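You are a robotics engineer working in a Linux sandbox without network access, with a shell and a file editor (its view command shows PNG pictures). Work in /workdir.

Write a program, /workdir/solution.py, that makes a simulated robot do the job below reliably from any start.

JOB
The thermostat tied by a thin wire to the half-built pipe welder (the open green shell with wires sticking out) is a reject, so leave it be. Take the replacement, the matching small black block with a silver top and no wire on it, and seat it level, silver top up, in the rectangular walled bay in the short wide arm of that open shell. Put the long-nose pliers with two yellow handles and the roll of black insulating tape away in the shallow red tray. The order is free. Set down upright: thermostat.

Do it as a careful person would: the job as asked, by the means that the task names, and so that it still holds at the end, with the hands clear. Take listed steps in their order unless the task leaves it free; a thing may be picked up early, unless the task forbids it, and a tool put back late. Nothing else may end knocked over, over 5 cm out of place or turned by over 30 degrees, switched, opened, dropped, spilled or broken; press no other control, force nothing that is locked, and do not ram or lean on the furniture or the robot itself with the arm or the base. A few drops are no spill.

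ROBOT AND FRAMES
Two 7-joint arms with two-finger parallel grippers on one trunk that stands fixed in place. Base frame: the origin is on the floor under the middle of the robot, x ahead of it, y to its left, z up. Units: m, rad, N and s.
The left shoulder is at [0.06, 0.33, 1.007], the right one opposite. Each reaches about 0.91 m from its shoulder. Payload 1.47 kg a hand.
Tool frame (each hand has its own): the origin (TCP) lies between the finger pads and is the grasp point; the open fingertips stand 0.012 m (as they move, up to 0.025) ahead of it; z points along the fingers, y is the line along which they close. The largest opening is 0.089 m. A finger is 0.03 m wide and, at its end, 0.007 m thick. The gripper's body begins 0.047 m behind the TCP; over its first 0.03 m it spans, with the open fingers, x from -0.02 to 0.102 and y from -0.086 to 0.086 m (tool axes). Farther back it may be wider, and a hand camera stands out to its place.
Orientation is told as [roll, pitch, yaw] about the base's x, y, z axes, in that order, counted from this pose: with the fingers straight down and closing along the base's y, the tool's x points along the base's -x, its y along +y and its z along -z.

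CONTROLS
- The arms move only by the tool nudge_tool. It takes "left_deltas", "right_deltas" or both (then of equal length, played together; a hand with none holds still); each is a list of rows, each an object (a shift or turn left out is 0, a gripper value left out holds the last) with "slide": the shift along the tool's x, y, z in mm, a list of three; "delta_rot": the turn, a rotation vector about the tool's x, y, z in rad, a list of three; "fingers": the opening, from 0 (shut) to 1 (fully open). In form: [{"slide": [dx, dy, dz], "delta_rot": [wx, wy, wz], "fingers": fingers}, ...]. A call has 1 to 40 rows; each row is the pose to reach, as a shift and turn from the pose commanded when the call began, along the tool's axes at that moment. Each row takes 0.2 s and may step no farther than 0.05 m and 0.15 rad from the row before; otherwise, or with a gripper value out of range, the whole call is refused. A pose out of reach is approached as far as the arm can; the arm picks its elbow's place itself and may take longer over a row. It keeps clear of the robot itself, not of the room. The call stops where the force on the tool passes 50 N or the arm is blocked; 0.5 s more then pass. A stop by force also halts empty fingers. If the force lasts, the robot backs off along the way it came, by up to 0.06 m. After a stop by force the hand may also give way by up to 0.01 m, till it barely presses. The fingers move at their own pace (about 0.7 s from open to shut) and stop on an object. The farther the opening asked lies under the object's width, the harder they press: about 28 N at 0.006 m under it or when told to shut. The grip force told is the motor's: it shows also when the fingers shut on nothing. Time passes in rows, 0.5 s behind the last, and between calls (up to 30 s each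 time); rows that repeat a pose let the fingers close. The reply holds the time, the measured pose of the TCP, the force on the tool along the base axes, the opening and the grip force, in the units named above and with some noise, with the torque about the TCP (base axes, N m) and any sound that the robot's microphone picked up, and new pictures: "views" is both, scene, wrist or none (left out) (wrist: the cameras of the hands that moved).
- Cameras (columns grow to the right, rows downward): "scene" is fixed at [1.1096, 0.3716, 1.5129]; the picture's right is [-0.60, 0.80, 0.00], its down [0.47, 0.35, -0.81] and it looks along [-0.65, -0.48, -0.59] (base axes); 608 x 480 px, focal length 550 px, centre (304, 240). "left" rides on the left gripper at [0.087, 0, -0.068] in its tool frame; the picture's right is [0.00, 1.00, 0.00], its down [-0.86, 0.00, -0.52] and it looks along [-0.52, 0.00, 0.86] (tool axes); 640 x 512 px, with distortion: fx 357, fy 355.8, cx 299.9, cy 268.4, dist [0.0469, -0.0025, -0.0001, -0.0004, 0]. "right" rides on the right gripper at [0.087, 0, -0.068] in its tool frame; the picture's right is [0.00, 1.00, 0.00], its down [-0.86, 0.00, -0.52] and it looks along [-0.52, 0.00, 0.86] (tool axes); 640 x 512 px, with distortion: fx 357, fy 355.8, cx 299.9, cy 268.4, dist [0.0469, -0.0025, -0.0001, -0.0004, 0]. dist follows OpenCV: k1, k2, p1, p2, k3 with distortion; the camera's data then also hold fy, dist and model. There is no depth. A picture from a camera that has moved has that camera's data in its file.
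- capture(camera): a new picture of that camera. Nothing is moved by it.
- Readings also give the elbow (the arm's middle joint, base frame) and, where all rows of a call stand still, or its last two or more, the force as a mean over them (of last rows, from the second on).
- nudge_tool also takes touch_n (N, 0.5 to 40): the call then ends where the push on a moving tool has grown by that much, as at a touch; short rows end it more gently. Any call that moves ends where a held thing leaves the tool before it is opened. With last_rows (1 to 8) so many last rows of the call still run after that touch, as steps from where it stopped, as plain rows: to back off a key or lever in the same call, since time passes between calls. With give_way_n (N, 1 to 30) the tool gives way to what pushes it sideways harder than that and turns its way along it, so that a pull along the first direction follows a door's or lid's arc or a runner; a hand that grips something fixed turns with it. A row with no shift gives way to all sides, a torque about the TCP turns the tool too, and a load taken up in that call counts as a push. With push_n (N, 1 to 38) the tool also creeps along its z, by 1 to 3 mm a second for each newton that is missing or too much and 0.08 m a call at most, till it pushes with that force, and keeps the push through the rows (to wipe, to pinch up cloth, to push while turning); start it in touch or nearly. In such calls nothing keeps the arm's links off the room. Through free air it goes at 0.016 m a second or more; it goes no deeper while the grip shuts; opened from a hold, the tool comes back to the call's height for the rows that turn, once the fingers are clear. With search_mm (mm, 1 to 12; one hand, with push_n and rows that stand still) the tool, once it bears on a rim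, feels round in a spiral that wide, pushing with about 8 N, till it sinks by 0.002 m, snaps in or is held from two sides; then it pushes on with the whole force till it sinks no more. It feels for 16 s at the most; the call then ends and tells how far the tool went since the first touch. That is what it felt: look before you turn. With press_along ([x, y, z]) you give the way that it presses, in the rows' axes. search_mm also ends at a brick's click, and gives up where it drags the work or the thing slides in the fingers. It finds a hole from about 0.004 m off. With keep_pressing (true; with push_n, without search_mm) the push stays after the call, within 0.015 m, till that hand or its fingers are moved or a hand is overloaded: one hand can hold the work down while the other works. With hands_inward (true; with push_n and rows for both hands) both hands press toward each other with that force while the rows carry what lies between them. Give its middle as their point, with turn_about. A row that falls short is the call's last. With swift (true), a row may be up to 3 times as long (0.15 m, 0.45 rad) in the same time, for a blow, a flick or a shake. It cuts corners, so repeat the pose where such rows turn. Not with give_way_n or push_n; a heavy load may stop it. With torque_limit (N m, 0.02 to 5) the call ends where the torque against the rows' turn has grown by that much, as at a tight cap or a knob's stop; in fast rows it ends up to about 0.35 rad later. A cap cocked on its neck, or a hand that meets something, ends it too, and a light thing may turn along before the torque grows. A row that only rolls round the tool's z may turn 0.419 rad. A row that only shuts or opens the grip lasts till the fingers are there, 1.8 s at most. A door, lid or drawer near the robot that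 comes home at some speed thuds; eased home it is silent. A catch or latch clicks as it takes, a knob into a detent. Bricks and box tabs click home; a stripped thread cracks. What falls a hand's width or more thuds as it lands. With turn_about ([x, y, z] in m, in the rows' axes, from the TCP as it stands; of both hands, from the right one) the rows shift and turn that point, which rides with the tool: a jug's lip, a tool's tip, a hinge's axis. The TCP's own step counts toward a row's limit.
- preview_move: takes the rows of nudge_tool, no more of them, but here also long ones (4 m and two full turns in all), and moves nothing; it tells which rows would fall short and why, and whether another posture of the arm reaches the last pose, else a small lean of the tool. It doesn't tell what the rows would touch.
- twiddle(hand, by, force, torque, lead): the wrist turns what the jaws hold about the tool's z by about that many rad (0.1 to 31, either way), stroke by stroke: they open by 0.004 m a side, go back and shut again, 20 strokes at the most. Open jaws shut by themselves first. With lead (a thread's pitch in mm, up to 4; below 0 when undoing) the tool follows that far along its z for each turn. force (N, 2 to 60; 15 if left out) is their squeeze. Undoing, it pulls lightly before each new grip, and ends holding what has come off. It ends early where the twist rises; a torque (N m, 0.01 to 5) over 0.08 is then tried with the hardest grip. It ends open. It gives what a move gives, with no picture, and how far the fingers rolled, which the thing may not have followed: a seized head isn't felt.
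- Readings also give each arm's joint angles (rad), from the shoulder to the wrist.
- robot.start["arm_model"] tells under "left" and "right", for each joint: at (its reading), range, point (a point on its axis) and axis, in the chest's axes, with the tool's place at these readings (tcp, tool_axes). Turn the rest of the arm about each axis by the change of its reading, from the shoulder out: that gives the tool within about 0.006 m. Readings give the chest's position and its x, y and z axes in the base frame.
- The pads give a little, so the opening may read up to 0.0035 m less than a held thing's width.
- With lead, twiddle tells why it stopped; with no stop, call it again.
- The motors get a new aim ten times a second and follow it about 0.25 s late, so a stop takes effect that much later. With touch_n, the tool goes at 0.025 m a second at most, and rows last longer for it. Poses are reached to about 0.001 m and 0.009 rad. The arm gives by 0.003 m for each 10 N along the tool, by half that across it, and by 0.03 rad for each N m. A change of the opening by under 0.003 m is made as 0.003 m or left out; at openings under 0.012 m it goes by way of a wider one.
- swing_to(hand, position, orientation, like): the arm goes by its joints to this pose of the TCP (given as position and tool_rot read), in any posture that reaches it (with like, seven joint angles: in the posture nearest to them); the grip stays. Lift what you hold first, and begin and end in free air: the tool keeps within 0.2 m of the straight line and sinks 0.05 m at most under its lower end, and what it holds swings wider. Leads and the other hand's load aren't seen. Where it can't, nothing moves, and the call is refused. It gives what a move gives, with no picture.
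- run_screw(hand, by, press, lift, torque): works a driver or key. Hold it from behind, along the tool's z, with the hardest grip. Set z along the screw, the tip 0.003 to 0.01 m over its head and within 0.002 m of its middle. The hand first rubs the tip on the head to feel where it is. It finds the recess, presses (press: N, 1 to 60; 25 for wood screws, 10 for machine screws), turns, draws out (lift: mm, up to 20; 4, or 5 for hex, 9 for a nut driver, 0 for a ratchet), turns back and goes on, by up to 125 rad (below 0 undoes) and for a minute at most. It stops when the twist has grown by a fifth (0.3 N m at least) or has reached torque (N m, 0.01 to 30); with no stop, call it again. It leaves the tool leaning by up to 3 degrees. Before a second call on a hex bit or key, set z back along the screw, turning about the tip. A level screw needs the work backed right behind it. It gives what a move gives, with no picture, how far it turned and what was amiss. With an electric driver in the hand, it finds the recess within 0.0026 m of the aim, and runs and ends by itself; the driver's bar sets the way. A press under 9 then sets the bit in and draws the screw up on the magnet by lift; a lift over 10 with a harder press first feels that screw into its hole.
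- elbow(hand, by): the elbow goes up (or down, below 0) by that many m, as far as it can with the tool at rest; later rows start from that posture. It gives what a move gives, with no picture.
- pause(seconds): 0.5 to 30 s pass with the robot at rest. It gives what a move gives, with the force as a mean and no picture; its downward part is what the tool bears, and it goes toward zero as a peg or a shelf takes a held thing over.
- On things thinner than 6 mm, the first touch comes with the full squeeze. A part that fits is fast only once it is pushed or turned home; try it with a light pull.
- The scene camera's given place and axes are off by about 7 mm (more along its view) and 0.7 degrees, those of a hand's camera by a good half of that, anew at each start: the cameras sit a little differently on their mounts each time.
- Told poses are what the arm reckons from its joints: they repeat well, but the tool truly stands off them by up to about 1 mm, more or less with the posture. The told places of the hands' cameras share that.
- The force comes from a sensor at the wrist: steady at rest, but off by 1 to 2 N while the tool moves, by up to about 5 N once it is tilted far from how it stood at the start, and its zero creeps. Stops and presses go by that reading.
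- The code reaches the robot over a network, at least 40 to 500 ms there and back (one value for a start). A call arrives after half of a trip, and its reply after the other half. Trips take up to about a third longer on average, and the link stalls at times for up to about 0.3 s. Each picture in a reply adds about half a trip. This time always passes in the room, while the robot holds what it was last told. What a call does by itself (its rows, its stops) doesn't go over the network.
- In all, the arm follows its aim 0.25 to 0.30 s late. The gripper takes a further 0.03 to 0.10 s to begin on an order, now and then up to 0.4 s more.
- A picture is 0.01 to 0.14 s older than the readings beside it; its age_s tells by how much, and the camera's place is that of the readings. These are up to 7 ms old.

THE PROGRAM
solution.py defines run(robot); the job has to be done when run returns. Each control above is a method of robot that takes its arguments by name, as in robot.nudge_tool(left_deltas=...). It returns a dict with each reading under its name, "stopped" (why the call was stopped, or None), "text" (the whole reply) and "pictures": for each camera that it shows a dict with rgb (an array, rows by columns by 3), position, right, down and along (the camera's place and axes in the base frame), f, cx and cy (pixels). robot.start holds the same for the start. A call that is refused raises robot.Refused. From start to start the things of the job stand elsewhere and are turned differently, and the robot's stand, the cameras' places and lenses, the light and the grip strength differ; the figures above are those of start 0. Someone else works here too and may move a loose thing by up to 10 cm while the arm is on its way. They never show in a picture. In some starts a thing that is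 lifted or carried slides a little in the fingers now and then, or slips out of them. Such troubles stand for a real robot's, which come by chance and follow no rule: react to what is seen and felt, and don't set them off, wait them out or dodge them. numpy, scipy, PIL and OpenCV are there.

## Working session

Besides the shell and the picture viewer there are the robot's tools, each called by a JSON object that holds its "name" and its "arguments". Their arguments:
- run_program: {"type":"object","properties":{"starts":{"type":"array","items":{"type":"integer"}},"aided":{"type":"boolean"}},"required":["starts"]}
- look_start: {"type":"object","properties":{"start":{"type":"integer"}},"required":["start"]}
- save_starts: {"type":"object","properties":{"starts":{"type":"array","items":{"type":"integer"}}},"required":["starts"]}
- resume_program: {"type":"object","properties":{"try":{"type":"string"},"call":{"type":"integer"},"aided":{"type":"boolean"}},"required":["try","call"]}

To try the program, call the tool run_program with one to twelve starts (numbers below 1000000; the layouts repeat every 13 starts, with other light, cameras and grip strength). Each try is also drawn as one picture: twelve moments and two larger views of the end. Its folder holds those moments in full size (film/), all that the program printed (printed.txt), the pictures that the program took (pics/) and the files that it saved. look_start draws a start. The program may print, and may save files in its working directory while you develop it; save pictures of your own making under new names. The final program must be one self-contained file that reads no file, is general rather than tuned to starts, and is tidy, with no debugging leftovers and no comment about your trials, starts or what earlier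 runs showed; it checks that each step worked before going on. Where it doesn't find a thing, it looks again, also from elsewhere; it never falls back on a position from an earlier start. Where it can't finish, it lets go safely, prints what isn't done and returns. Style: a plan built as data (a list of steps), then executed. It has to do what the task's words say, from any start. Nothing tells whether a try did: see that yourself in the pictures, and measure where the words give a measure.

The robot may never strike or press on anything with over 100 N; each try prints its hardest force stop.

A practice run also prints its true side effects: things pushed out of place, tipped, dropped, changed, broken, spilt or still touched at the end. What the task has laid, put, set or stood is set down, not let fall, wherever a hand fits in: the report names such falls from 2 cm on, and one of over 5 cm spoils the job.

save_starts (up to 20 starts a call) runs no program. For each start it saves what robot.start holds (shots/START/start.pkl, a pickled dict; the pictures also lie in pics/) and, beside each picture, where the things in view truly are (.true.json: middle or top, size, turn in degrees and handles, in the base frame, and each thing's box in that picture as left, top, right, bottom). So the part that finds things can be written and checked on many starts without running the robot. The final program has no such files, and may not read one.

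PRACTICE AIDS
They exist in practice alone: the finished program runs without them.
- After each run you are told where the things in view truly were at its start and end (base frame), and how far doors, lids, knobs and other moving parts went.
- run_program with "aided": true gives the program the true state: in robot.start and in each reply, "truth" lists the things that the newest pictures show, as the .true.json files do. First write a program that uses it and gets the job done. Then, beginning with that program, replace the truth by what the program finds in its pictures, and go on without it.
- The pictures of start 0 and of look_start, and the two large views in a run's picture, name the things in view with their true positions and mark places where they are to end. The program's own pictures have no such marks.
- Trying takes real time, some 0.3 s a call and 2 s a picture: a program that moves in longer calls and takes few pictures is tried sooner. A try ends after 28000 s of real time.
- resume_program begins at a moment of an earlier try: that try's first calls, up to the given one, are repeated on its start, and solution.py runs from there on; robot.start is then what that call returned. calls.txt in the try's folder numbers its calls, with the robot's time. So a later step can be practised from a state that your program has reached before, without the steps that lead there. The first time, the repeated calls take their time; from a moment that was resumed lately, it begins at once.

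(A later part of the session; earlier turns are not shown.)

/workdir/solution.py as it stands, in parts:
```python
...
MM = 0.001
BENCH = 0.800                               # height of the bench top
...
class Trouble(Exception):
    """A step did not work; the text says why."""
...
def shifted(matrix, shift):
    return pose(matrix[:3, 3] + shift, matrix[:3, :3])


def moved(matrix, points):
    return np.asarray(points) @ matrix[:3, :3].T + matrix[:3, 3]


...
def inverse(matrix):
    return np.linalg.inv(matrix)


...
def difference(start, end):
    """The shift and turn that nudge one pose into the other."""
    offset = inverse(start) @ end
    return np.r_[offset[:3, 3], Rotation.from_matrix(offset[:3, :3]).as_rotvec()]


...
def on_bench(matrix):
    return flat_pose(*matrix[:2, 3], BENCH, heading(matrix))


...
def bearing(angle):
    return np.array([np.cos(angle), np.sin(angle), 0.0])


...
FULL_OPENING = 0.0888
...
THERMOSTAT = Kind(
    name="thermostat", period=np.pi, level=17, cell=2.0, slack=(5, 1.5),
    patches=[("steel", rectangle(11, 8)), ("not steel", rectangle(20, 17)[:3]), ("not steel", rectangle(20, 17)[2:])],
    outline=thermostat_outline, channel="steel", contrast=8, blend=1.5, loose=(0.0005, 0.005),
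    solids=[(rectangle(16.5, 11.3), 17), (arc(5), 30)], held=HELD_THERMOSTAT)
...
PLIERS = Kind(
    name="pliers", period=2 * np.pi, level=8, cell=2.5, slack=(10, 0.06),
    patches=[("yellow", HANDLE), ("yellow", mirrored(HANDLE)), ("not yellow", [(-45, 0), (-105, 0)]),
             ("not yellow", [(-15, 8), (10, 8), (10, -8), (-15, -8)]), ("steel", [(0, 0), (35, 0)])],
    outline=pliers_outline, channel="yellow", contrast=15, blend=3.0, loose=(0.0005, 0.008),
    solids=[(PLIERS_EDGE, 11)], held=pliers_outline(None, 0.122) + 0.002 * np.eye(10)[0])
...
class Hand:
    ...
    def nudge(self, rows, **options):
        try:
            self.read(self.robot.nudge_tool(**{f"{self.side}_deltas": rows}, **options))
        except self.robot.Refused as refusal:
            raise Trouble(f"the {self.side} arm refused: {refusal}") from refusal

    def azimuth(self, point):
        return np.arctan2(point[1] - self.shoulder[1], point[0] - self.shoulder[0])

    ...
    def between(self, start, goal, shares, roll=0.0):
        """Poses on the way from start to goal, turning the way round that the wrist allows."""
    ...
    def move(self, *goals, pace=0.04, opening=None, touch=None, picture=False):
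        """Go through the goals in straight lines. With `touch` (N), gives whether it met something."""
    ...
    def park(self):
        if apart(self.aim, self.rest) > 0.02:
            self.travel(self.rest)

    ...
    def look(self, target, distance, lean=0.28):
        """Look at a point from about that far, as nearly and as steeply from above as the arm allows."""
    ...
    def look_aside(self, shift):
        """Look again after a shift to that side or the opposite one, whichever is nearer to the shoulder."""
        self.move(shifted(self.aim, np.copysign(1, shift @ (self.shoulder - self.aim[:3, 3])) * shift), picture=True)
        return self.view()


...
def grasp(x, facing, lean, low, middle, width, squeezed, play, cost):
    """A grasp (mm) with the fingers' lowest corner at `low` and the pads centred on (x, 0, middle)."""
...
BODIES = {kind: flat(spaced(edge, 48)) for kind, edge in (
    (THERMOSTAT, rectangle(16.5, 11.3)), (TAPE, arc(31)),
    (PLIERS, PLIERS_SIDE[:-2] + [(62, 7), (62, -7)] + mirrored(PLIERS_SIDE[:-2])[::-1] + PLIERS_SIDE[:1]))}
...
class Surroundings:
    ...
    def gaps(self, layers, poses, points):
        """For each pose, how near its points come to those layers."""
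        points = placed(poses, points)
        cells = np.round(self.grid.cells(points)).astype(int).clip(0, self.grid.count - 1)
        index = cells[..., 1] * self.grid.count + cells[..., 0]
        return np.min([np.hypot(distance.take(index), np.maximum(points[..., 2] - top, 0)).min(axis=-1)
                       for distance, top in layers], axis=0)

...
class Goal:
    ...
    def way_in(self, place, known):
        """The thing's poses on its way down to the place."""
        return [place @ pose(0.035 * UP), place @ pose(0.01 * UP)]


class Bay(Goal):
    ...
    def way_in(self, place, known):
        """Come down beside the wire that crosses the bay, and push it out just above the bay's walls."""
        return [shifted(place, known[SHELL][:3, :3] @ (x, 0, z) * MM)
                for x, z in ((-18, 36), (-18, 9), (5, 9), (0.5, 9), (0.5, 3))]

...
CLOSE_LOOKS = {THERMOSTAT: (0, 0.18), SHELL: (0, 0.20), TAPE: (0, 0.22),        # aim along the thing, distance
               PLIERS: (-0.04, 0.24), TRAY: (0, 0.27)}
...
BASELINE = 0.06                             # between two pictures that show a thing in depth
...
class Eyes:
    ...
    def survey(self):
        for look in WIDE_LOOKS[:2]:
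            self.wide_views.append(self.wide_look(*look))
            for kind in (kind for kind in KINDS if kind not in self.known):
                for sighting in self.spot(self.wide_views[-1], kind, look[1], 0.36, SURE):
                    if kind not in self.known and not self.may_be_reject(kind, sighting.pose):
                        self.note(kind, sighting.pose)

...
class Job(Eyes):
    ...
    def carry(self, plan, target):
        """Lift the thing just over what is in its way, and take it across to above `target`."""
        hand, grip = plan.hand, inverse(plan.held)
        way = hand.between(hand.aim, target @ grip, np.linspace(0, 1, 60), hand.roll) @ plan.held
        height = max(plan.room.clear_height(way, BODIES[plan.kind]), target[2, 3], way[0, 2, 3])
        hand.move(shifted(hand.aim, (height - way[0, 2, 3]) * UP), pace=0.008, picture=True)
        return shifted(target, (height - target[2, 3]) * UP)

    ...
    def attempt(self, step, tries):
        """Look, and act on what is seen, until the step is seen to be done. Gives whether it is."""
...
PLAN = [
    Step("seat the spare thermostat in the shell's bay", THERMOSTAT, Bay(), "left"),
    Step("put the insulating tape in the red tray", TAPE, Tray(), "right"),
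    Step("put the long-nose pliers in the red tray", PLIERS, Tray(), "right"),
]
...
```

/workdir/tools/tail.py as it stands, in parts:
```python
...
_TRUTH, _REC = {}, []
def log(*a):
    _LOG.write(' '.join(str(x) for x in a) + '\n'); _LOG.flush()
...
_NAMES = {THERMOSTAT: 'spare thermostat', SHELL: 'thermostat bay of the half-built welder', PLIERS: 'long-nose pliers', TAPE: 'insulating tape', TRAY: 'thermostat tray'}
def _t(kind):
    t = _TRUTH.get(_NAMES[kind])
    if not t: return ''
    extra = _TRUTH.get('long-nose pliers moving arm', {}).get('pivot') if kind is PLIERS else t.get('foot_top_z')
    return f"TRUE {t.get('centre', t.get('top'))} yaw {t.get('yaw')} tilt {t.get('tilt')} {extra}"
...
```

View /workdir/view/b.png

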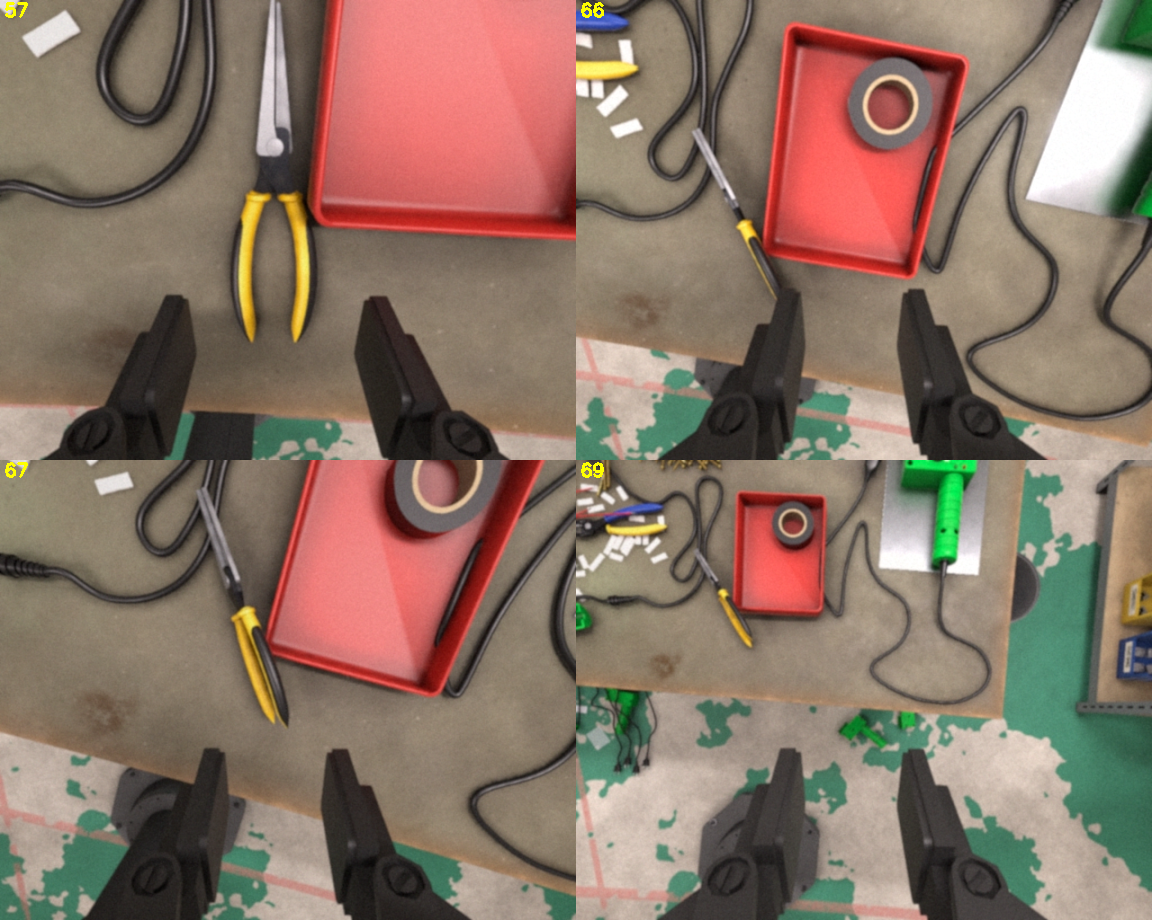

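View /workdir/view/a.png

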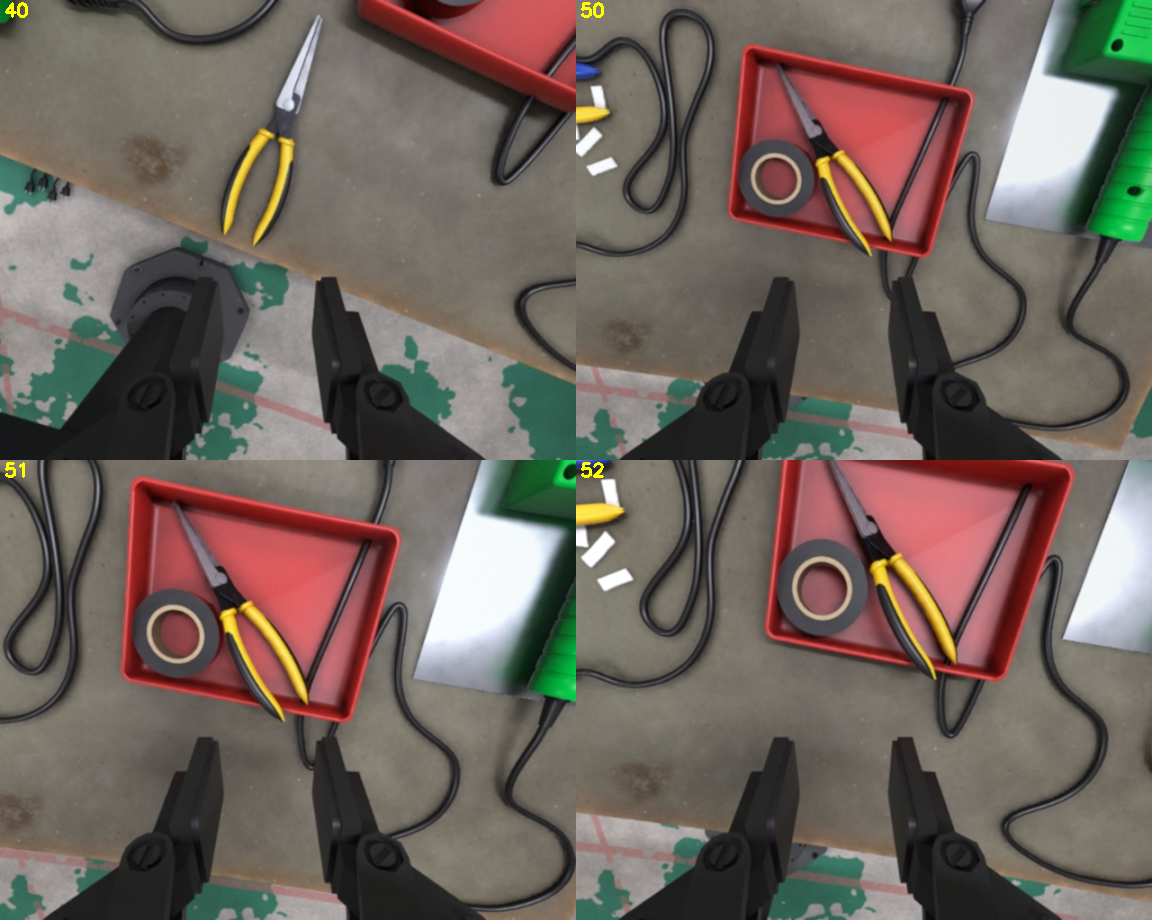

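```bash
cd /workdir; cat > tools/exp9.py <<'E'

# drop experiment: let each thing go in mid-carry until it lands in an odd pose; photograph it
import random as _rnd
_drops = Counter()
_to_goal = Job.to_goal
class Tumbled(Exception): pass
def _dropping(self, plan):
    hand = plan.hand
    over = self.carry(plan, plan.goal.way_in(plan.place, self.known)[0])
    shares = np.linspace(0.02, 1, 50)
    tools = hand.between(hand.aim, over @ inverse(plan.held), shares, hand.roll)
    flats = tools @ plan.held; flats[:, 2, 3] = BENCH + 0.003
    bad = plan.room.gaps(plan.room.solids, flats, BODIES[plan.kind]) < 0.001
    k = _rnd.choice(np.flatnonzero(bad)) if bad.any() else 25
    log('DROPPING', plan.kind.name, 'share over obstacles', bad.mean(), 'at', shares[k])
    path = hand.rows(hand.aim, tools[k], 0.02, hand.roll)
    rows = [{"slide": (d[:3] / MM).tolist(), "delta_rot": d[3:].tolist()} for d in (difference(hand.aim, t) for t in path)]
    rows.append(dict(rows[-1])); rows[-2]['fingers'] = (max(plan.grasp.width, 0.01) + 0.006) / FULL_OPENING
    rows += [dict(rows[-1])] * 2
    hand.nudge(rows); hand.aim = hand.tool
    hint = hand.tool @ plan.held
    along, distance = CLOSE_LOOKS[plan.kind]
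    hand.look(moved(on_bench(hint), (along, 0, 0.015)), distance); n = hand.robot.n
    across = (hint if plan.kind is PLIERS else hand.tool)[:3, 1]
    start = hand.aim
    hand.look_aside(BASELINE * across)
    hand.move(shifted(start, -0.06 * bearing(hand.azimuth(start[:3, 3]))), picture=True)
    t = _TRUTH[_NAMES[plan.kind]]
    log('DROP', plan.kind.name, n, np.round(hint, 4).tolist(), _t(plan.kind))
    _drops[plan.kind] += 1
    tl = t['tilt'] if plan.kind is THERMOSTAT else min(t['tilt'], 180 - t['tilt'])
    if tl > 22 or _drops[plan.kind] >= 3: raise Tumbled()
    raise Trouble('dropped')
Job.to_goal = _dropping
def _run(robot):
    _rnd.seed(int(robot.start['left_position'][0] * 1e4))
    job = Job(robot); job.survey()
    for step in PLAN:
        try: job.attempt(step, 4)
        except Tumbled: pass
    for hand in job.hands.values(): hand.park()
E
cat src/*.py tools/tail.py tools/exp9.py > solution.py; python -m py_compile solution.py
```

```text
(no output)
```

{"name": "run_program", "arguments": {"starts": [0,1,3,4,5,8,9,10], "aided": true}}

```text
start 0: the program ran to its end; ended at 220 s after 67 calls; force stops 0; side effects: spare thermostat tipped; long-nose pliers was let fall 5 cm into its place; picture: runs/022_start0/film.png
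truly, at the start (base frame, m): spare thermostat middle [0.547, -0.009, 0.815], turned 158.0 degrees; thermostat bay of the half-built welder top [0.532, 0.179, 0.802], turned -73.0 degrees; long-nose pliers middle [0.569, -0.096, 0.805], turned -162.0 degrees; thermostat tray middle [0.74, -0.25, 0.822], turned -75.0 degrees; insulating tape middle [0.558, -0.48, 0.809], turned -174.0 degrees; cord brown core middle [0.561, 0.157, 0.822]; black lamp link middle [0.555, 0.181, 0.813]; short red lamp lead middle [0.564, 0.197, 0.826]; short lead sleeve middle [0.569, 0.205, 0.829], turned -23.0 degrees; half-built pipe welder middle [0.539, 0.172, 0.82], turned -73.0 degrees; long red lamp lead middle [0.602, 0.166, 0.825]; cord blue core middle [0.609, 0.148, 0.822]; cord grommet middle [0.616, 0.056, 0.808], turned -76.0 degrees; rubber band middle [0.541, 0.245, 0.822]; long-nose pliers moving arm middle [0.549, -0.125, 0.805], turned to 0.0 degrees (shut 0.0, open -14.0); splice sleeve middle [0.618, 0.163, 0.826], turned -23.0 degrees
truly, at the end (base frame, m): spare thermostat middle [0.537, 0.133, 0.814], turned -43.0 degrees; thermostat bay of the half-built welder top [0.532, 0.179, 0.802], turned -73.0 degrees; long-nose pliers middle [0.675, -0.163, 0.805], turned -172.0 degrees; thermostat tray middle [0.74, -0.249, 0.819], turned -75.0 degrees; insulating tape middle [0.706, -0.339, 0.831], turned -171.0 degrees; bubble wrap middle [0.544, 0.447, 0.813], its own corners [[0.548, 0.401, 0.819], [0.512, 0.469, 0.822], [0.505, 0.464, 0.808], [0.542, 0.401, 0.808]], 39% lying open; wrapped heating plate middle [0.545, 0.454, 0.811], turned 118.0 degrees; steel stand foot middle [0.572, 0.373, 0.809], turned -63.0 degrees; taped sheet of dot stickers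 middle [0.487, 0.36, 0.768], its own corners [[0.477, 0.38, 0.748], [0.477, 0.34, 0.748], [0.498, 0.34, 0.788], [0.498, 0.38, 0.788]], 53% lying open; bubble wrap middle [0.538, 0.272, 0.82], its own corners [[0.542, 0.319, 0.817], [0.562, 0.245, 0.827], [0.58, 0.233, 0.826], [0.55, 0.315, 0.809]], 44% lying open; smoothing paddle middle [0.616, 0.424, 0.82], turned 44.0 degrees; wide sleeve middle [0.593, 0.344, 0.801], turned -33.0 degrees; rubber band middle [0.541, 0.245, 0.822]; solder wire middle [0.644, 0.375, 0.82]; finished welder flex middle [0.656, -0.392, 0.807]; half-built pipe welder middle [0.539, 0.172, 0.82], turned -73.0 degrees
truly, parts that move: long-nose pliers moving arm turns from 0 (shut) to -14 (open) degrees: 0 at the start, -14 to 0 on the way, 0 at the end; finished welder dial turns from 0 (shut) to 240 (open) degrees: 0 at the start, 0 to 0 on the way, 0 at the end
seat the spare thermostat in the shell's bay: dropped; looking again
put the long-nose pliers in the red tray: dropped; looking again
put the long-nose pliers in the red tray: there is no way to move the pliers

start 1: the program ran to its end; ended at 275 s after 108 calls; force stops 0; side effects: spare thermostat tipped; picture: runs/022_start1/film.png
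truly, at the start (base frame, m): spare thermostat middle [0.586, -0.013, 0.815], turned 55.0 degrees; thermostat bay of the half-built welder top [0.582, 0.229, 0.802], turned -73.0 degrees; long-nose pliers middle [0.642, -0.078, 0.805], turned -178.0 degrees; thermostat tray middle [0.8, -0.188, 0.818], turned -1.0 degrees; insulating tape middle [0.721, -0.316, 0.813], turned 125.0 degrees; long-nose pliers moving arm middle [0.615, -0.1, 0.805], turned to 0.0 degrees (shut 0.0, open -14.0); cord brown core middle [0.611, 0.207, 0.822]; short red lamp lead middle [0.615, 0.247, 0.826]; half-built pipe welder middle [0.589, 0.222, 0.82], turned -73.0 degrees; short lead sleeve middle [0.619, 0.255, 0.829], turned -23.0 degrees; rubber band middle [0.591, 0.295, 0.822]; finished welder flex middle [0.703, -0.347, 0.806]; long red lamp lead middle [0.652, 0.216, 0.825]; cord blue core middle [0.659, 0.197, 0.823]; bubble wrap middle [0.588, 0.322, 0.82], its own corners [[0.592, 0.369, 0.817], [0.612, 0.295, 0.827], [0.63, 0.283, 0.826], [0.6, 0.365, 0.809]], 44% lying open; splice sleeve middle [0.668, 0.213, 0.827], turned -23.0 degrees
truly, at the end (base frame, m): spare thermostat middle [0.559, 0.17, 0.812], turned 180.0 degrees; thermostat bay of the half-built welder top [0.582, 0.229, 0.802], turned -73.0 degrees; long-nose pliers middle [0.781, -0.171, 0.825], turned -128.0 degrees; thermostat tray middle [0.8, -0.188, 0.818], turned -1.0 degrees; insulating tape middle [0.703, -0.258, 0.835], turned 145.0 degrees; bubble wrap middle [0.594, 0.496, 0.813], its own corners [[0.598, 0.451, 0.819], [0.562, 0.519, 0.822], [0.555, 0.514, 0.808], [0.592, 0.451, 0.808]], 39% lying open; wrapped heating plate middle [0.595, 0.504, 0.811], turned 118.0 degrees;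 taped sheet of dot stickers middle [0.537, 0.41, 0.768], its own corners [[0.527, 0.43, 0.748], [0.527, 0.39, 0.748], [0.548, 0.39, 0.788], [0.548, 0.43, 0.788]], 53% lying open; bubble wrap middle [0.588, 0.322, 0.82], its own corners [[0.592, 0.37, 0.817], [0.612, 0.295, 0.827], [0.63, 0.283, 0.826], [0.6, 0.365, 0.809]], 44% lying open; steel stand foot middle [0.622, 0.423, 0.809], turned -63.0 degrees; rubber band middle [0.591, 0.295, 0.822]; wide sleeve middle [0.643, 0.394, 0.801], turned -33.0 degrees; half-built pipe welder middle [0.589, 0.222, 0.82], turned -73.0 degrees; taped sheet of dot stickers middle [0.532, 0.305, 0.754], its own corners [[0.518, 0.34, 0.72], [0.518, 0.27, 0.72], [0.548, 0.27, 0.788], [0.548, 0.34, 0.788]], 46% lying open; short lead sleeve middle [0.619, 0.255, 0.829], turned -23.0 degrees; short red lamp lead middle [0.615, 0.247, 0.826]
truly, parts that move: long-nose pliers moving arm turns from 0 (shut) to -14 (open) degrees: 0 at the start, -14 to 0 on the way, 0 at the end
seat the spare thermostat in the shell's bay: dropped; looking again
seat the spare thermostat in the shell's bay: dropped; looking again
seat the spare thermostat in the shell's bay: the left arm stopped in row 5 (left hand): the held thing left the tool; the commanded pose is now the measured one; looking again
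put the long-nose pliers in the red tray: dropped; looking again
put the long-nose pliers in the red tray: the right arm stopped in row 7 (right hand): the held thing left the tool; the commanded pose is now the measured one; looking again

start 3: the program ran to its end; ended at 211 s after 76 calls; force stops 0; side effects: spare thermostat tipped; insulating tape was let fall 3 cm into its place; picture: runs/022_start3/film.png
truly, at the start (base frame, m): spare thermostat middle [0.609, -0.002, 0.815], turned 71.0 degrees; thermostat bay of the half-built welder top [0.582, 0.229, 0.802], turned -73.0 degrees; long-nose pliers middle [0.642, -0.078, 0.805], turned -178.0 degrees; thermostat tray middle [0.768, -0.172, 0.817], turned -91.0 degrees; insulating tape middle [0.629, -0.291, 0.809], turned 126.0 degrees; long-nose pliers moving arm middle [0.615, -0.1, 0.805], turned to 0.0 degrees (shut 0.0, open -14.0); cord brown core middle [0.611, 0.207, 0.822]; finished welder flex middle [0.705, -0.346, 0.805]; short red lamp lead middle [0.615, 0.247, 0.826]; short lead sleeve middle [0.619, 0.255, 0.829], turned -23.0 degrees; half-built pipe welder middle [0.589, 0.222, 0.82], turned -73.0 degrees; rubber band middle [0.591, 0.295, 0.822]; long red lamp lead middle [0.652, 0.216, 0.825]; cord blue core middle [0.659, 0.197, 0.823]; bubble wrap middle [0.588, 0.322, 0.82], its own corners [[0.592, 0.369, 0.817], [0.612, 0.295, 0.827], [0.63, 0.283, 0.826], [0.6, 0.365, 0.809]], 44% lying open; splice sleeve middle [0.668, 0.213, 0.827], turned -23.0 degrees
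truly, at the end (base frame, m): spare thermostat middle [0.569, 0.168, 0.816], turned 76.0 degrees; thermostat bay of the half-built welder top [0.582, 0.229, 0.802], turned -73.0 degrees; long-nose pliers middle [0.707, -0.094, 0.812], turned -180.0 degrees; thermostat tray middle [0.767, -0.173, 0.815], turned -91.0 degrees; insulating tape middle [0.757, -0.197, 0.813], turned 150.0 degrees; bubble wrap middle [0.594, 0.496, 0.813], its own corners [[0.598, 0.451, 0.819], [0.562, 0.519, 0.822], [0.555, 0.514, 0.808], [0.592, 0.451, 0.808]], 39% lying open; wrapped heating plate middle [0.595, 0.504, 0.811], turned 118.0 degrees; taped sheet of dot stickers middle [0.537, 0.41, 0.768], its own corners [[0.527, 0.43, 0.748], [0.527, 0.39, 0.748], [0.548, 0.39, 0.788], [0.548, 0.43, 0.788]], 53% lying open; bubble wrap middle [0.588, 0.322, 0.82], its own corners [[0.592, 0.369, 0.817], [0.612, 0.295, 0.827], [0.63, 0.283, 0.826], [0.6, 0.365, 0.809]], 44% lying open; steel stand foot middle [0.622, 0.423, 0.809], turned -63.0 degrees; rubber band middle [0.591, 0.295, 0.822]; half-built pipe welder middle [0.589, 0.222, 0.82], turned -73.0 degrees; taped sheet of dot stickers middle [0.532, 0.305, 0.754], its own corners [[0.518, 0.34, 0.72], [0.518, 0.27, 0.72], [0.548, 0.27, 0.788], [0.548, 0.34, 0.788]], 46% lying open; flat heat sink middle [0.668, 0.458, 0.808], turned 36.0 degrees; short red lamp lead middle [0.615, 0.247, 0.826]; smoothing paddle middle [0.666, 0.474, 0.82], turned 44.0 degrees
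truly, parts that move: long-nose pliers moving arm turns from 0 (shut) to -14 (open) degrees: 0 at the start, -14 to 0 on the way, -3.4 at the end; finished welder dial turns from 0 (shut) to 240 (open) degrees: 0 at the start, 0 to 0 on the way, 0 at the end
put the insulating tape in the red tray: dropped; looking again
put the long-nose pliers in the red tray: dropped; looking again
put the long-nose pliers in the red tray: dropped; looking again

start 4: the program ran to its end; ended at 209 s after 84 calls; force stops 0; side effects: spare thermostat tipped; long-nose pliers was let fall 2 cm into its place; picture: runs/022_start4/film.png
truly, at the start (base frame, m): spare thermostat middle [0.66, 0.03, 0.815], turned 73.0 degrees; thermostat bay of the half-built welder top [0.632, 0.279, 0.802], turned -73.0 degrees; long-nose pliers middle [0.692, -0.028, 0.805], turned -178.0 degrees; thermostat tray middle [0.818, -0.122, 0.817], turned -91.0 degrees; insulating tape middle [0.676, -0.203, 0.809], turned -59.0 degrees; cord brown core middle [0.661, 0.257, 0.822]; half-built pipe welder middle [0.639, 0.272, 0.82], turned -73.0 degrees; short red lamp lead middle [0.665, 0.297, 0.826]; rubber band middle [0.641, 0.345, 0.822]; short lead sleeve middle [0.669, 0.305, 0.829], turned -23.0 degrees; long-nose pliers moving arm middle [0.665, -0.05, 0.805], turned to 0.0 degrees (shut 0.0, open -14.0); bubble wrap middle [0.638, 0.372, 0.82], its own corners [[0.642, 0.419, 0.817], [0.662, 0.345, 0.827], [0.68, 0.333, 0.826], [0.65, 0.415, 0.809]], 44% lying open; long red lamp lead middle [0.702, 0.266, 0.825]; cord blue core middle [0.709, 0.247, 0.823]; taped sheet of dot stickers middle [0.582, 0.355, 0.754], its own corners [[0.568, 0.39, 0.72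], [0.568, 0.32, 0.72], [0.598, 0.32, 0.788], [0.598, 0.39, 0.788]], 46% lying open; splice sleeve middle [0.718, 0.263, 0.827], turned -23.0 degrees
truly, at the end (base frame, m): spare thermostat middle [0.622, 0.23, 0.814], turned -78.0 degrees; thermostat bay of the half-built welder top [0.632, 0.279, 0.802], turned -73.0 degrees; long-nose pliers middle [0.813, -0.099, 0.809], turned -154.0 degrees; thermostat tray middle [0.817, -0.122, 0.815], turned -91.0 degrees; insulating tape middle [0.689, -0.195, 0.809], turned -56.0 degrees; bubble wrap middle [0.638, 0.372, 0.82], its own corners [[0.642, 0.419, 0.817], [0.662, 0.345, 0.827], [0.68, 0.333, 0.826], [0.65, 0.415, 0.809]], 44% lying open; taped sheet of dot stickers middle [0.587, 0.46, 0.768], its own corners [[0.577, 0.48, 0.748], [0.577, 0.44, 0.748], [0.598, 0.44, 0.788], [0.598, 0.48, 0.788]], 53% lying open; rubber band middle [0.641, 0.345, 0.822]; steel stand foot middle [0.672, 0.473, 0.809], turned -63.0 degrees; taped sheet of dot stickers middle [0.582, 0.355, 0.754], its own corners [[0.568, 0.39, 0.72], [0.568, 0.32, 0.72], [0.598, 0.32, 0.788], [0.598, 0.39, 0.788]], 46% lying open; half-built pipe welder middle [0.639, 0.272, 0.82], turned -73.0 degrees; short red lamp lead middle [0.665, 0.297, 0.826]; wide sleeve middle [0.693, 0.444, 0.801], turned -33.0 degrees; cord brown core middle [0.661, 0.257, 0.822]; thermostat capillary middle [0.703, 0.313, 0.823]; solder wire middle [0.744, 0.475, 0.82]
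truly, parts that move: long-nose pliers moving arm turns from 0 (shut) to -14 (open) degrees: 0 at the start, -14 to 0 on the way, 0 at the end
seat the spare thermostat in the shell's bay: the fingers did not close on the thermostat; looking again
put the long-nose pliers in the red tray: dropped; looking again
put the long-nose pliers in the red tray: dropped; looking again

start 5: the program ran to its end; ended at 255 s after 83 calls; force stops 0; side effects: spare thermostat tipped; long-nose pliers was let fall 3 cm into its place; insulating tape was let fall 2 cm into its place; picture: runs/022_start5/film.png
truly, at the start (base frame, m): spare thermostat middle [0.547, -0.008, 0.815], turned -51.0 degrees; thermostat bay of the half-built welder top [0.532, 0.229, 0.802], turned -73.0 degrees; long-nose pliers middle [0.592, -0.078, 0.805], turned -178.0 degrees; thermostat tray middle [0.718, -0.172, 0.817], turned -91.0 degrees; insulating tape middle [0.563, -0.238, 0.809], turned -92.0 degrees; long-nose pliers moving arm middle [0.565, -0.1, 0.805], turned to 0.0 degrees (shut 0.0, open -14.0); cord brown core middle [0.561, 0.207, 0.822]; finished welder flex middle [0.655, -0.346, 0.805]; short red lamp lead middle [0.565, 0.247, 0.826]; short lead sleeve middle [0.569, 0.255, 0.829], turned -23.0 degrees; half-built pipe welder middle [0.539, 0.222, 0.82], turned -73.0 degrees; rubber band middle [0.541, 0.295, 0.822]; long red lamp lead middle [0.602, 0.216, 0.825]; cord blue core middle [0.609, 0.197, 0.823]; splice sleeve middle [0.618, 0.213, 0.827], turned -23.0 degrees; bubble wrap middle [0.538, 0.322, 0.82], its own corners [[0.542, 0.369, 0.817], [0.562, 0.295, 0.827], [0.58, 0.283, 0.826], [0.55, 0.365, 0.809]], 44% lying open
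truly, at the end (base frame, m): spare thermostat middle [0.528, 0.174, 0.811], turned 101.0 degrees; thermostat bay of the half-built welder top [0.532, 0.229, 0.802], turned -73.0 degrees; long-nose pliers middle [0.688, -0.152, 0.824], turned -54.0 degrees; thermostat tray middle [0.718, -0.172, 0.815], turned -92.0 degrees; insulating tape middle [0.666, -0.198, 0.813], turned -80.0 degrees; bubble wrap middle [0.538, 0.322, 0.82], its own corners [[0.542, 0.369, 0.817], [0.562, 0.295, 0.827], [0.58, 0.283, 0.826], [0.55, 0.365, 0.809]], 44% lying open; taped sheet of dot stickers middle [0.487, 0.41, 0.768], its own corners [[0.477, 0.43, 0.748], [0.477, 0.39, 0.748], [0.498, 0.39, 0.788], [0.498, 0.43, 0.788]], 53% lying open; rubber band middle [0.541, 0.295, 0.822]; half-built pipe welder middle [0.539, 0.222, 0.82], turned -73.0 degrees; solder wire middle [0.644, 0.425, 0.82]; short lead sleeve middle [0.569, 0.255, 0.829], turned -23.0 degrees; short red lamp lead middle [0.565, 0.247, 0.826]; taped sheet of dot stickers middle [0.482, 0.305, 0.754], its own corners [[0.468, 0.34, 0.72], [0.468, 0.27, 0.72], [0.498, 0.27, 0.788], [0.498, 0.34, 0.788]], 46% lying open; thermostat capillary middle [0.603, 0.263, 0.823]; finished welder flex middle [0.656, -0.345, 0.805]; cord brown core middle [0.561, 0.207, 0.822]
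truly, parts that move: long-nose pliers moving arm turns from 0 (shut) to -14 (open) degrees: 0 at the start, -14 to 0 on the way, 0 at the end; finished welder dial turns from 0 (shut) to 240 (open) degrees: 0 at the start, 0 to 0 on the way, 0 at the end
seat the spare thermostat in the shell's bay: dropped; looking again
put the long-nose pliers in the red tray: dropped; looking again
put the long-nose pliers in the red tray: the fingers met something beside the pliers; looking again
put the long-nose pliers in the red tray: the fingers met something beside the pliers; looking again
put the long-nose pliers in the red tray: the fingers met something beside the pliers; looking again

start 8: the program ran to its end; ended at 377 s after 137 calls; force stops 0; side effects: spare thermostat tipped; long-nose pliers was let fall 4 cm into its place; picture: runs/022_start8/film.png
truly, at the start (base frame, m): spare thermostat middle [0.578, -0.063, 0.815], turned 166.0 degrees; thermostat bay of the half-built welder top [0.582, 0.179, 0.802], turned -73.0 degrees; long-nose pliers middle [0.642, -0.128, 0.805], turned -178.0 degrees; thermostat tray middle [0.779, -0.251, 0.819], turned -79.0 degrees; insulating tape middle [0.62, -0.349, 0.81], turned 102.0 degrees; cord brown core middle [0.611, 0.157, 0.822]; black lamp link middle [0.605, 0.181, 0.813]; short red lamp lead middle [0.614, 0.197, 0.826]; half-built pipe welder middle [0.589, 0.172, 0.82], turned -73.0 degrees; short lead sleeve middle [0.619, 0.205, 0.829], turned -23.0 degrees; rubber band middle [0.591, 0.245, 0.822]; bubble wrap middle [0.588, 0.272, 0.82], its own corners [[0.592, 0.319, 0.817], [0.612, 0.245, 0.827], [0.63, 0.233, 0.826], [0.6, 0.315, 0.809]], 44% lying open; long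 red lamp lead middle [0.652, 0.166, 0.825]; cord blue core middle [0.659, 0.147, 0.823]; splice sleeve middle [0.668, 0.163, 0.827], turned -23.0 degrees; taped sheet of dot stickers middle [0.532, 0.255, 0.754], its own corners [[0.518, 0.29, 0.72], [0.518, 0.22, 0.72], [0.548, 0.22, 0.788], [0.548, 0.29, 0.788]], 46% lying open
truly, at the end (base frame, m): spare thermostat middle [0.571, 0.086, 0.812], turned -177.0 degrees; thermostat bay of the half-built welder top [0.582, 0.179, 0.802], turned -73.0 degrees; long-nose pliers middle [0.724, -0.162, 0.805], turned -174.0 degrees; thermostat tray middle [0.776, -0.252, 0.816], turned -76.0 degrees; insulating tape middle [0.729, -0.291, 0.833], turned 106.0 degrees; rubber band middle [0.586, 0.471, 0.814]; bubble wrap middle [0.594, 0.446, 0.813], its own corners [[0.598, 0.401, 0.819], [0.562, 0.469, 0.822], [0.555, 0.464, 0.808], [0.592, 0.401, 0.808]], 39% lying open; wrapped heating plate middle [0.595, 0.454, 0.811], turned 118.0 degrees; taped sheet of dot stickers middle [0.537, 0.36, 0.768], its own corners [[0.527, 0.38, 0.748], [0.527, 0.34, 0.748], [0.548, 0.34, 0.788], [0.548, 0.38, 0.788]], 53% lying open; steel stand foot middle [0.622, 0.373, 0.809], turned -63.0 degrees; bubble wrap middle [0.588, 0.272, 0.82], its own corners [[0.592, 0.319, 0.817], [0.612, 0.245, 0.827], [0.63, 0.233, 0.826], [0.6, 0.315, 0.809]], 44% lying open; flat heat sink middle [0.65, 0.485, 0.808], turned 45.0 degrees; rubber band middle [0.591, 0.245, 0.822]; flat heat sink middle [0.668, 0.408, 0.808], turned 36.0 degrees; smoothing paddle middle [0.666, 0.424, 0.82], turned 44.0 degrees; solder wire middle [0.694, 0.375, 0.82]
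truly, parts that move: long-nose pliers moving arm turns from 0 (shut) to -14 (open) degrees: 0 at the start, -14 to 0 on the way, 0 at the end; finished welder dial turns from 0 (shut) to 240 (open) degrees: 0 at the start, 0 to 0 on the way, 0 at the end
seat the spare thermostat in the shell's bay: dropped; looking again
seat the spare thermostat in the shell's bay: dropped; looking again
seat the spare thermostat in the shell's bay: the left arm stopped in row 6 (left hand): the held thing left the tool; the commanded pose is now the measured one; looking again
put the insulating tape in the red tray: dropped; looking again
put the insulating tape in the red tray: the right arm stopped in row 4 (right hand): the held thing left the tool; the commanded pose is now the measured one; looking again
put the insulating tape in the red tray: dropped; looking again
put the long-nose pliers in the red tray: the right arm stopped in row 5 (right hand): the held thing left the tool; the commanded pose is now the measured one; looking again
put the long-nose pliers in the red tray: dropped; looking again
put the long-nose pliers in the red tray: there is no way to move the pliers

start 9: the program ran to its end; ended at 214 s after 71 calls; force stops 0; side effects: spare thermostat tipped; long-nose pliers was let fall 3 cm into its place; picture: runs/022_start9/film.png
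truly, at the start (base frame, m): spare thermostat middle [0.58, -0.03, 0.815], turned -165.0 degrees; thermostat bay of the half-built welder top [0.582, 0.229, 0.802], turned -73.0 degrees; long-nose pliers middle [0.642, -0.078, 0.805], turned -178.0 degrees; thermostat tray middle [0.778, -0.219, 0.82], turned -14.0 degrees; insulating tape middle [0.599, -0.28, 0.809], turned 18.0 degrees; cord brown core middle [0.611, 0.207, 0.822]; black lamp link middle [0.605, 0.231, 0.813]; short red lamp lead middle [0.614, 0.248, 0.826]; half-built pipe welder middle [0.589, 0.222, 0.82], turned -73.0 degrees; short lead sleeve middle [0.619, 0.255, 0.829], turned -23.0 degrees; rubber band middle [0.591, 0.295, 0.822]; long red lamp lead middle [0.652, 0.216, 0.825]; bubble wrap middle [0.588, 0.322, 0.82], its own corners [[0.592, 0.369, 0.817], [0.612, 0.295, 0.827], [0.63, 0.283, 0.826], [0.6, 0.365, 0.809]], 44% lying open; cord blue core middle [0.659, 0.197, 0.823]; splice sleeve middle [0.668, 0.213, 0.827], turned -23.0 degrees; thermostat capillary middle [0.653, 0.263, 0.823]
truly, at the end (base frame, m): spare thermostat middle [0.578, 0.166, 0.816], turned 127.0 degrees; thermostat bay of the half-built welder top [0.582, 0.229, 0.802], turned -73.0 degrees; long-nose pliers middle [0.727, -0.173, 0.84], turned -159.0 degrees; thermostat tray middle [0.73, -0.224, 0.821], turned -40.0 degrees; insulating tape middle [0.761, -0.184, 0.816], turned -64.0 degrees; bubble wrap middle [0.594, 0.497, 0.813], its own corners [[0.598, 0.451, 0.819], [0.562, 0.519, 0.822], [0.555, 0.514, 0.808], [0.592, 0.451, 0.808]], 39% lying open; wrapped heating plate middle [0.595, 0.504, 0.811], turned 118.0 degrees; taped sheet of dot stickers middle [0.537, 0.411, 0.768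], its own corners [[0.527, 0.431, 0.748], [0.527, 0.391, 0.748], [0.548, 0.391, 0.788], [0.548, 0.431, 0.788]], 53% lying open; bubble wrap middle [0.587, 0.322, 0.82], its own corners [[0.592, 0.369, 0.817], [0.612, 0.295, 0.827], [0.63, 0.283, 0.826], [0.6, 0.365, 0.809]], 44% lying open; steel stand foot middle [0.622, 0.423, 0.809], turned -63.0 degrees; rubber band middle [0.591, 0.295, 0.822]; half-built pipe welder middle [0.589, 0.222, 0.82], turned -73.0 degrees; finished welder flex middle [0.653, -0.358, 0.81]; flat heat sink middle [0.65, 0.536, 0.808], turned 45.0 degrees; taped sheet of dot stickers middle [0.532, 0.305, 0.754], its own corners [[0.518, 0.34, 0.72], [0.518, 0.27, 0.72], [0.548, 0.27, 0.788], [0.548, 0.34, 0.788]], 46% lying open; flat heat sink middle [0.668, 0.458, 0.808], turned 36.0 degrees
truly, parts that move: long-nose pliers moving arm turns from 0 (shut) to -14 (open) degrees: 0 at the start, -14 to 0 on the way, 0 at the end; finished welder dial turns from 0 (shut) to 240 (open) degrees: 0 at the start, 0 to 0 on the way, 0 at the end
put the insulating tape in the red tray: dropped; looking again
put the long-nose pliers in the red tray: dropped; looking again

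start 10: the program ran to its end; ended at 220 s after 90 calls; force stops 0; side effects: spare thermostat tipped; picture: runs/022_start10/film.png
truly, at the start (base frame, m): spare thermostat middle [0.657, 0.002, 0.815], turned -28.0 degrees; thermostat bay of the half-built welder top [0.632, 0.229, 0.802], turned -73.0 degrees; long-nose pliers middle [0.746, -0.066, 0.805], turned 174.0 degrees; thermostat tray middle [0.849, -0.18, 0.819], turned 104.0 degrees; insulating tape middle [0.63, -0.216, 0.809], turned 73.0 degrees; cord brown core middle [0.661, 0.207, 0.822]; half-built pipe welder middle [0.639, 0.222, 0.82], turned -73.0 degrees; short red lamp lead middle [0.665, 0.247, 0.826]; rubber band middle [0.641, 0.295, 0.822]; short lead sleeve middle [0.669, 0.255, 0.829], turned -23.0 degrees; bubble wrap middle [0.638, 0.322, 0.82], its own corners [[0.642, 0.369, 0.817], [0.662, 0.295, 0.827], [0.68, 0.283, 0.826], [0.65, 0.365, 0.809]], 44% lying open; long red lamp lead middle [0.702, 0.216, 0.825]; cord blue core middle [0.709, 0.197, 0.823]; taped sheet of dot stickers middle [0.582, 0.305, 0.754], its own corners [[0.568, 0.34, 0.72], [0.568, 0.27, 0.72], [0.598, 0.27, 0.788], [0.598, 0.34, 0.788]], 46% lying open; splice sleeve middle [0.718, 0.213, 0.827], turned -23.0 degrees
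truly, at the end (base frame, m): spare thermostat middle [0.627, 0.184, 0.818], turned -68.0 degrees; thermostat bay of the half-built welder top [0.632, 0.229, 0.802], turned -73.0 degrees; long-nose pliers middle [0.813, -0.15, 0.827], turned 171.0 degrees; thermostat tray middle [0.849, -0.182, 0.817], turned 104.0 degrees; insulating tape middle [0.726, -0.209, 0.809], turned 75.0 degrees; rubber band middle [0.636, 0.521, 0.814]; bubble wrap middle [0.644, 0.496, 0.813], its own corners [[0.648, 0.451, 0.819], [0.612, 0.519, 0.822], [0.605, 0.514, 0.808], [0.642, 0.451, 0.808]], 39% lying open; taped sheet of dot stickers middle [0.587, 0.41, 0.768], its own corners [[0.577, 0.43, 0.748], [0.577, 0.39, 0.748], [0.598, 0.39, 0.788], [0.598, 0.43, 0.788]], 53% lying open; wrapped heating plate middle [0.645, 0.504, 0.811], turned 118.0 degrees; bubble wrap middle [0.638, 0.322, 0.82], its own corners [[0.642, 0.369, 0.817], [0.662, 0.295, 0.827], [0.68, 0.283, 0.826], [0.65, 0.365, 0.809]], 44% lying open; rubber band middle [0.641, 0.295, 0.822]; steel stand foot middle [0.672, 0.423, 0.809], turned -63.0 degrees; taped sheet of dot stickers middle [0.582, 0.305, 0.754], its own corners [[0.568, 0.34, 0.72], [0.568, 0.27, 0.72], [0.598, 0.27, 0.788], [0.598, 0.34, 0.788]], 46% lying open; half-built pipe welder middle [0.639, 0.222, 0.82], turned -73.0 degrees; flat heat sink middle [0.7, 0.535, 0.808], turned 45.0 degrees; flat heat sink middle [0.718, 0.458, 0.808], turned 36.0 degrees
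truly, parts that move: long-nose pliers moving arm turns from 0 (shut) to -14 (open) degrees: 0 at the start, -14 to 0 on the way, 0 at the end
put the long-nose pliers in the red tray: dropped; looking again
put the long-nose pliers in the red tray: dropped; looking again
```

```bash
cd /workdir; grep -h "^DROP" runs/022_*/log.txt | sed -e 's/\[\[.*\]\]//' | cut -c1-150 | paste - - | awk '{print $2, "share", substr($6,1,4), "at", substr($8,1,4), $11, $17,$18,$19,$20}' | sort | column -c 200; grep -c "left the tool" runs/022_*/log.txt; grep -h -B3 "left the tool; the comm" runs/022_start{1,8}/log.txt | grep -v PRINT | sed -e 's/ q \[.*\] el//' | cut -c1-190 | head -40
```

```text
runs/022_start0/log.txt:0
runs/022_start1/log.txt:4
runs/022_start10/log.txt:0
runs/022_start3/log.txt:0
runs/022_start4/log.txt:0
runs/022_start5/log.txt:0
runs/022_start8/log.txt:7
runs/022_start9/log.txt:0
  #38 123.3 nudge l n=2 [0.5723, 0.1762, 0.876] w 0.016 0.1 F [0.3, 0.1, 0.5] 1.27   
  #39 125.3 nudge l n=7 [0.5721, 0.176, 0.846] w 0.016 0.0 F [-0.1, 0.0, 0.2] 1.2631 touch  
  #40 126.4 nudge l n=1 [0.5722, 0.1761, 0.846] w 0.0061 26.8 F [0.1, 0.0, 0.3] 1.262   
  #41 127.8 nudge l n=6 [0.5728, 0.1755, 0.8837] w 0.0 22.8 F [0.0, -0.2, 0.0] 1.271  PIC stopped in row 5 (left hand): the held thing left the tool; the commanded pose is now the measured o
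--
  #88 236.3 nudge r n=7 [0.6504, -0.1184, 0.824] w 0.0609 0.2 F [-0.4, -0.5, 1.4] 1.2302 touch  stopped in row 7 (right hand): the force on the tool changed by as much as was asked; the comm
  #89 237.1 nudge r n=1 [0.6502, -0.1185, 0.8263] w 0.0609 0.1 F [-0.2, -0.5, 0.8] 1.2309   
  #90 238.8 nudge r n=1 [0.6501, -0.1191, 0.8278] w 0.0309 28.1 F [-1.2, -0.2, 3.9] 1.232    heard: thud
  #91 240.8 nudge r n=7 [0.65, -0.1191, 0.8723] w 0.0 20.3 F [-0.3, -0.4, 0.5] 1.2471  PIC stopped in row 7 (right hand): the held thing left the tool; the commanded pose is now the measured
--
  #25 87.7 nudge l n=1 [0.5676, 0.127, 0.845] w 0.0059 26.8 F [-0.2, 0.0, 0.2] 1.2539   
  #26 89.6 nudge l n=6 [0.568, 0.1271, 0.8835] w 0.0 9.4 F [-0.3, -0.2, 0.2] 1.2631  PIC 
DROPPING thermostat share over obstacles 0.84 at 0.5
  #27 90.4 nudge l n=5 [0.5675, 0.1325, 0.8838] w 0.0 22.4 F [-0.1, -0.7, 0.2] 1.2652   stopped in row 1 (left hand): the held thing left the tool; the commanded pose is now the measured one
--
  #38 123.5 nudge l n=2 [0.5663, 0.1247, 0.8757] w 0.016 0.0 F [-0.3, -0.1, 0.4] 1.2623   
  #39 125.5 nudge l n=7 [0.5659, 0.1256, 0.8443] w 0.016 0.0 F [-0.1, -0.3, 0.1] 1.2549 touch  
  #40 126.6 nudge l n=1 [0.5658, 0.1251, 0.8447] w 0.0059 27.8 F [-0.2, -0.5, 0.2] 1.255   
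  #41 128.3 nudge l n=6 [0.5656, 0.125, 0.8829] w 0.0 22.9 F [-0.2, 0.0, 0.1] 1.264  PIC stopped in row 6 (left hand): the held thing left the tool; the commanded pose is now the measured on
--
  #74 223.7 nudge r n=2 [0.7384, -0.2933, 0.8839] w 0.0776 0.1 F [-0.4, 0.2, 0.0] 1.1789   
  #75 225.6 nudge r n=6 [0.732, -0.2922, 0.8553] w 0.0776 0.1 F [-0.5, -0.2, 0.0] 1.1771 touch  
  #76 227.2 nudge r n=1 [0.7319, -0.2933, 0.8554] w 0.0624 27.7 F [-0.6, 0.1, -0.6] 1.177   
  #77 228.8 nudge r n=4 [0.7314, -0.2935, 0.8736] w 0.0 22.0 F [-0.7, -0.1, -0.4] 1.1821  PIC stopped in row 4 (right hand): the held thing left the tool; the commanded pose is now the measu
--
  #113 322.0 nudge r n=7 [0.6114, -0.1373, 0.8223] w 0.0616 0.1 F [-0.8, -0.4, 0.1] 1.24 touch  stopped in row 5 (right hand): the force on the tool changed by as much as was asked; the comm
  #114 322.9 nudge r n=1 [0.6112, -0.1376, 0.8247] w 0.0616 0.0 F [-0.8, -0.2, -0.3] 1.2407   
  #115 324.1 nudge r n=1 [0.6113, -0.1377, 0.8263] w 0.0325 27.7 F [-0.2, -0.2, 3.4] 1.2422    heard: thud
  #116 325.6 nudge r n=7 [0.6109, -0.1376, 0.8562] w 0.0 22.4 F [-0.7, 0.3, -0.7] 1.251  PIC stopped in row 5 (right hand): the held thing left the tool; the commanded pose is now the measurbash: column: command not found
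```

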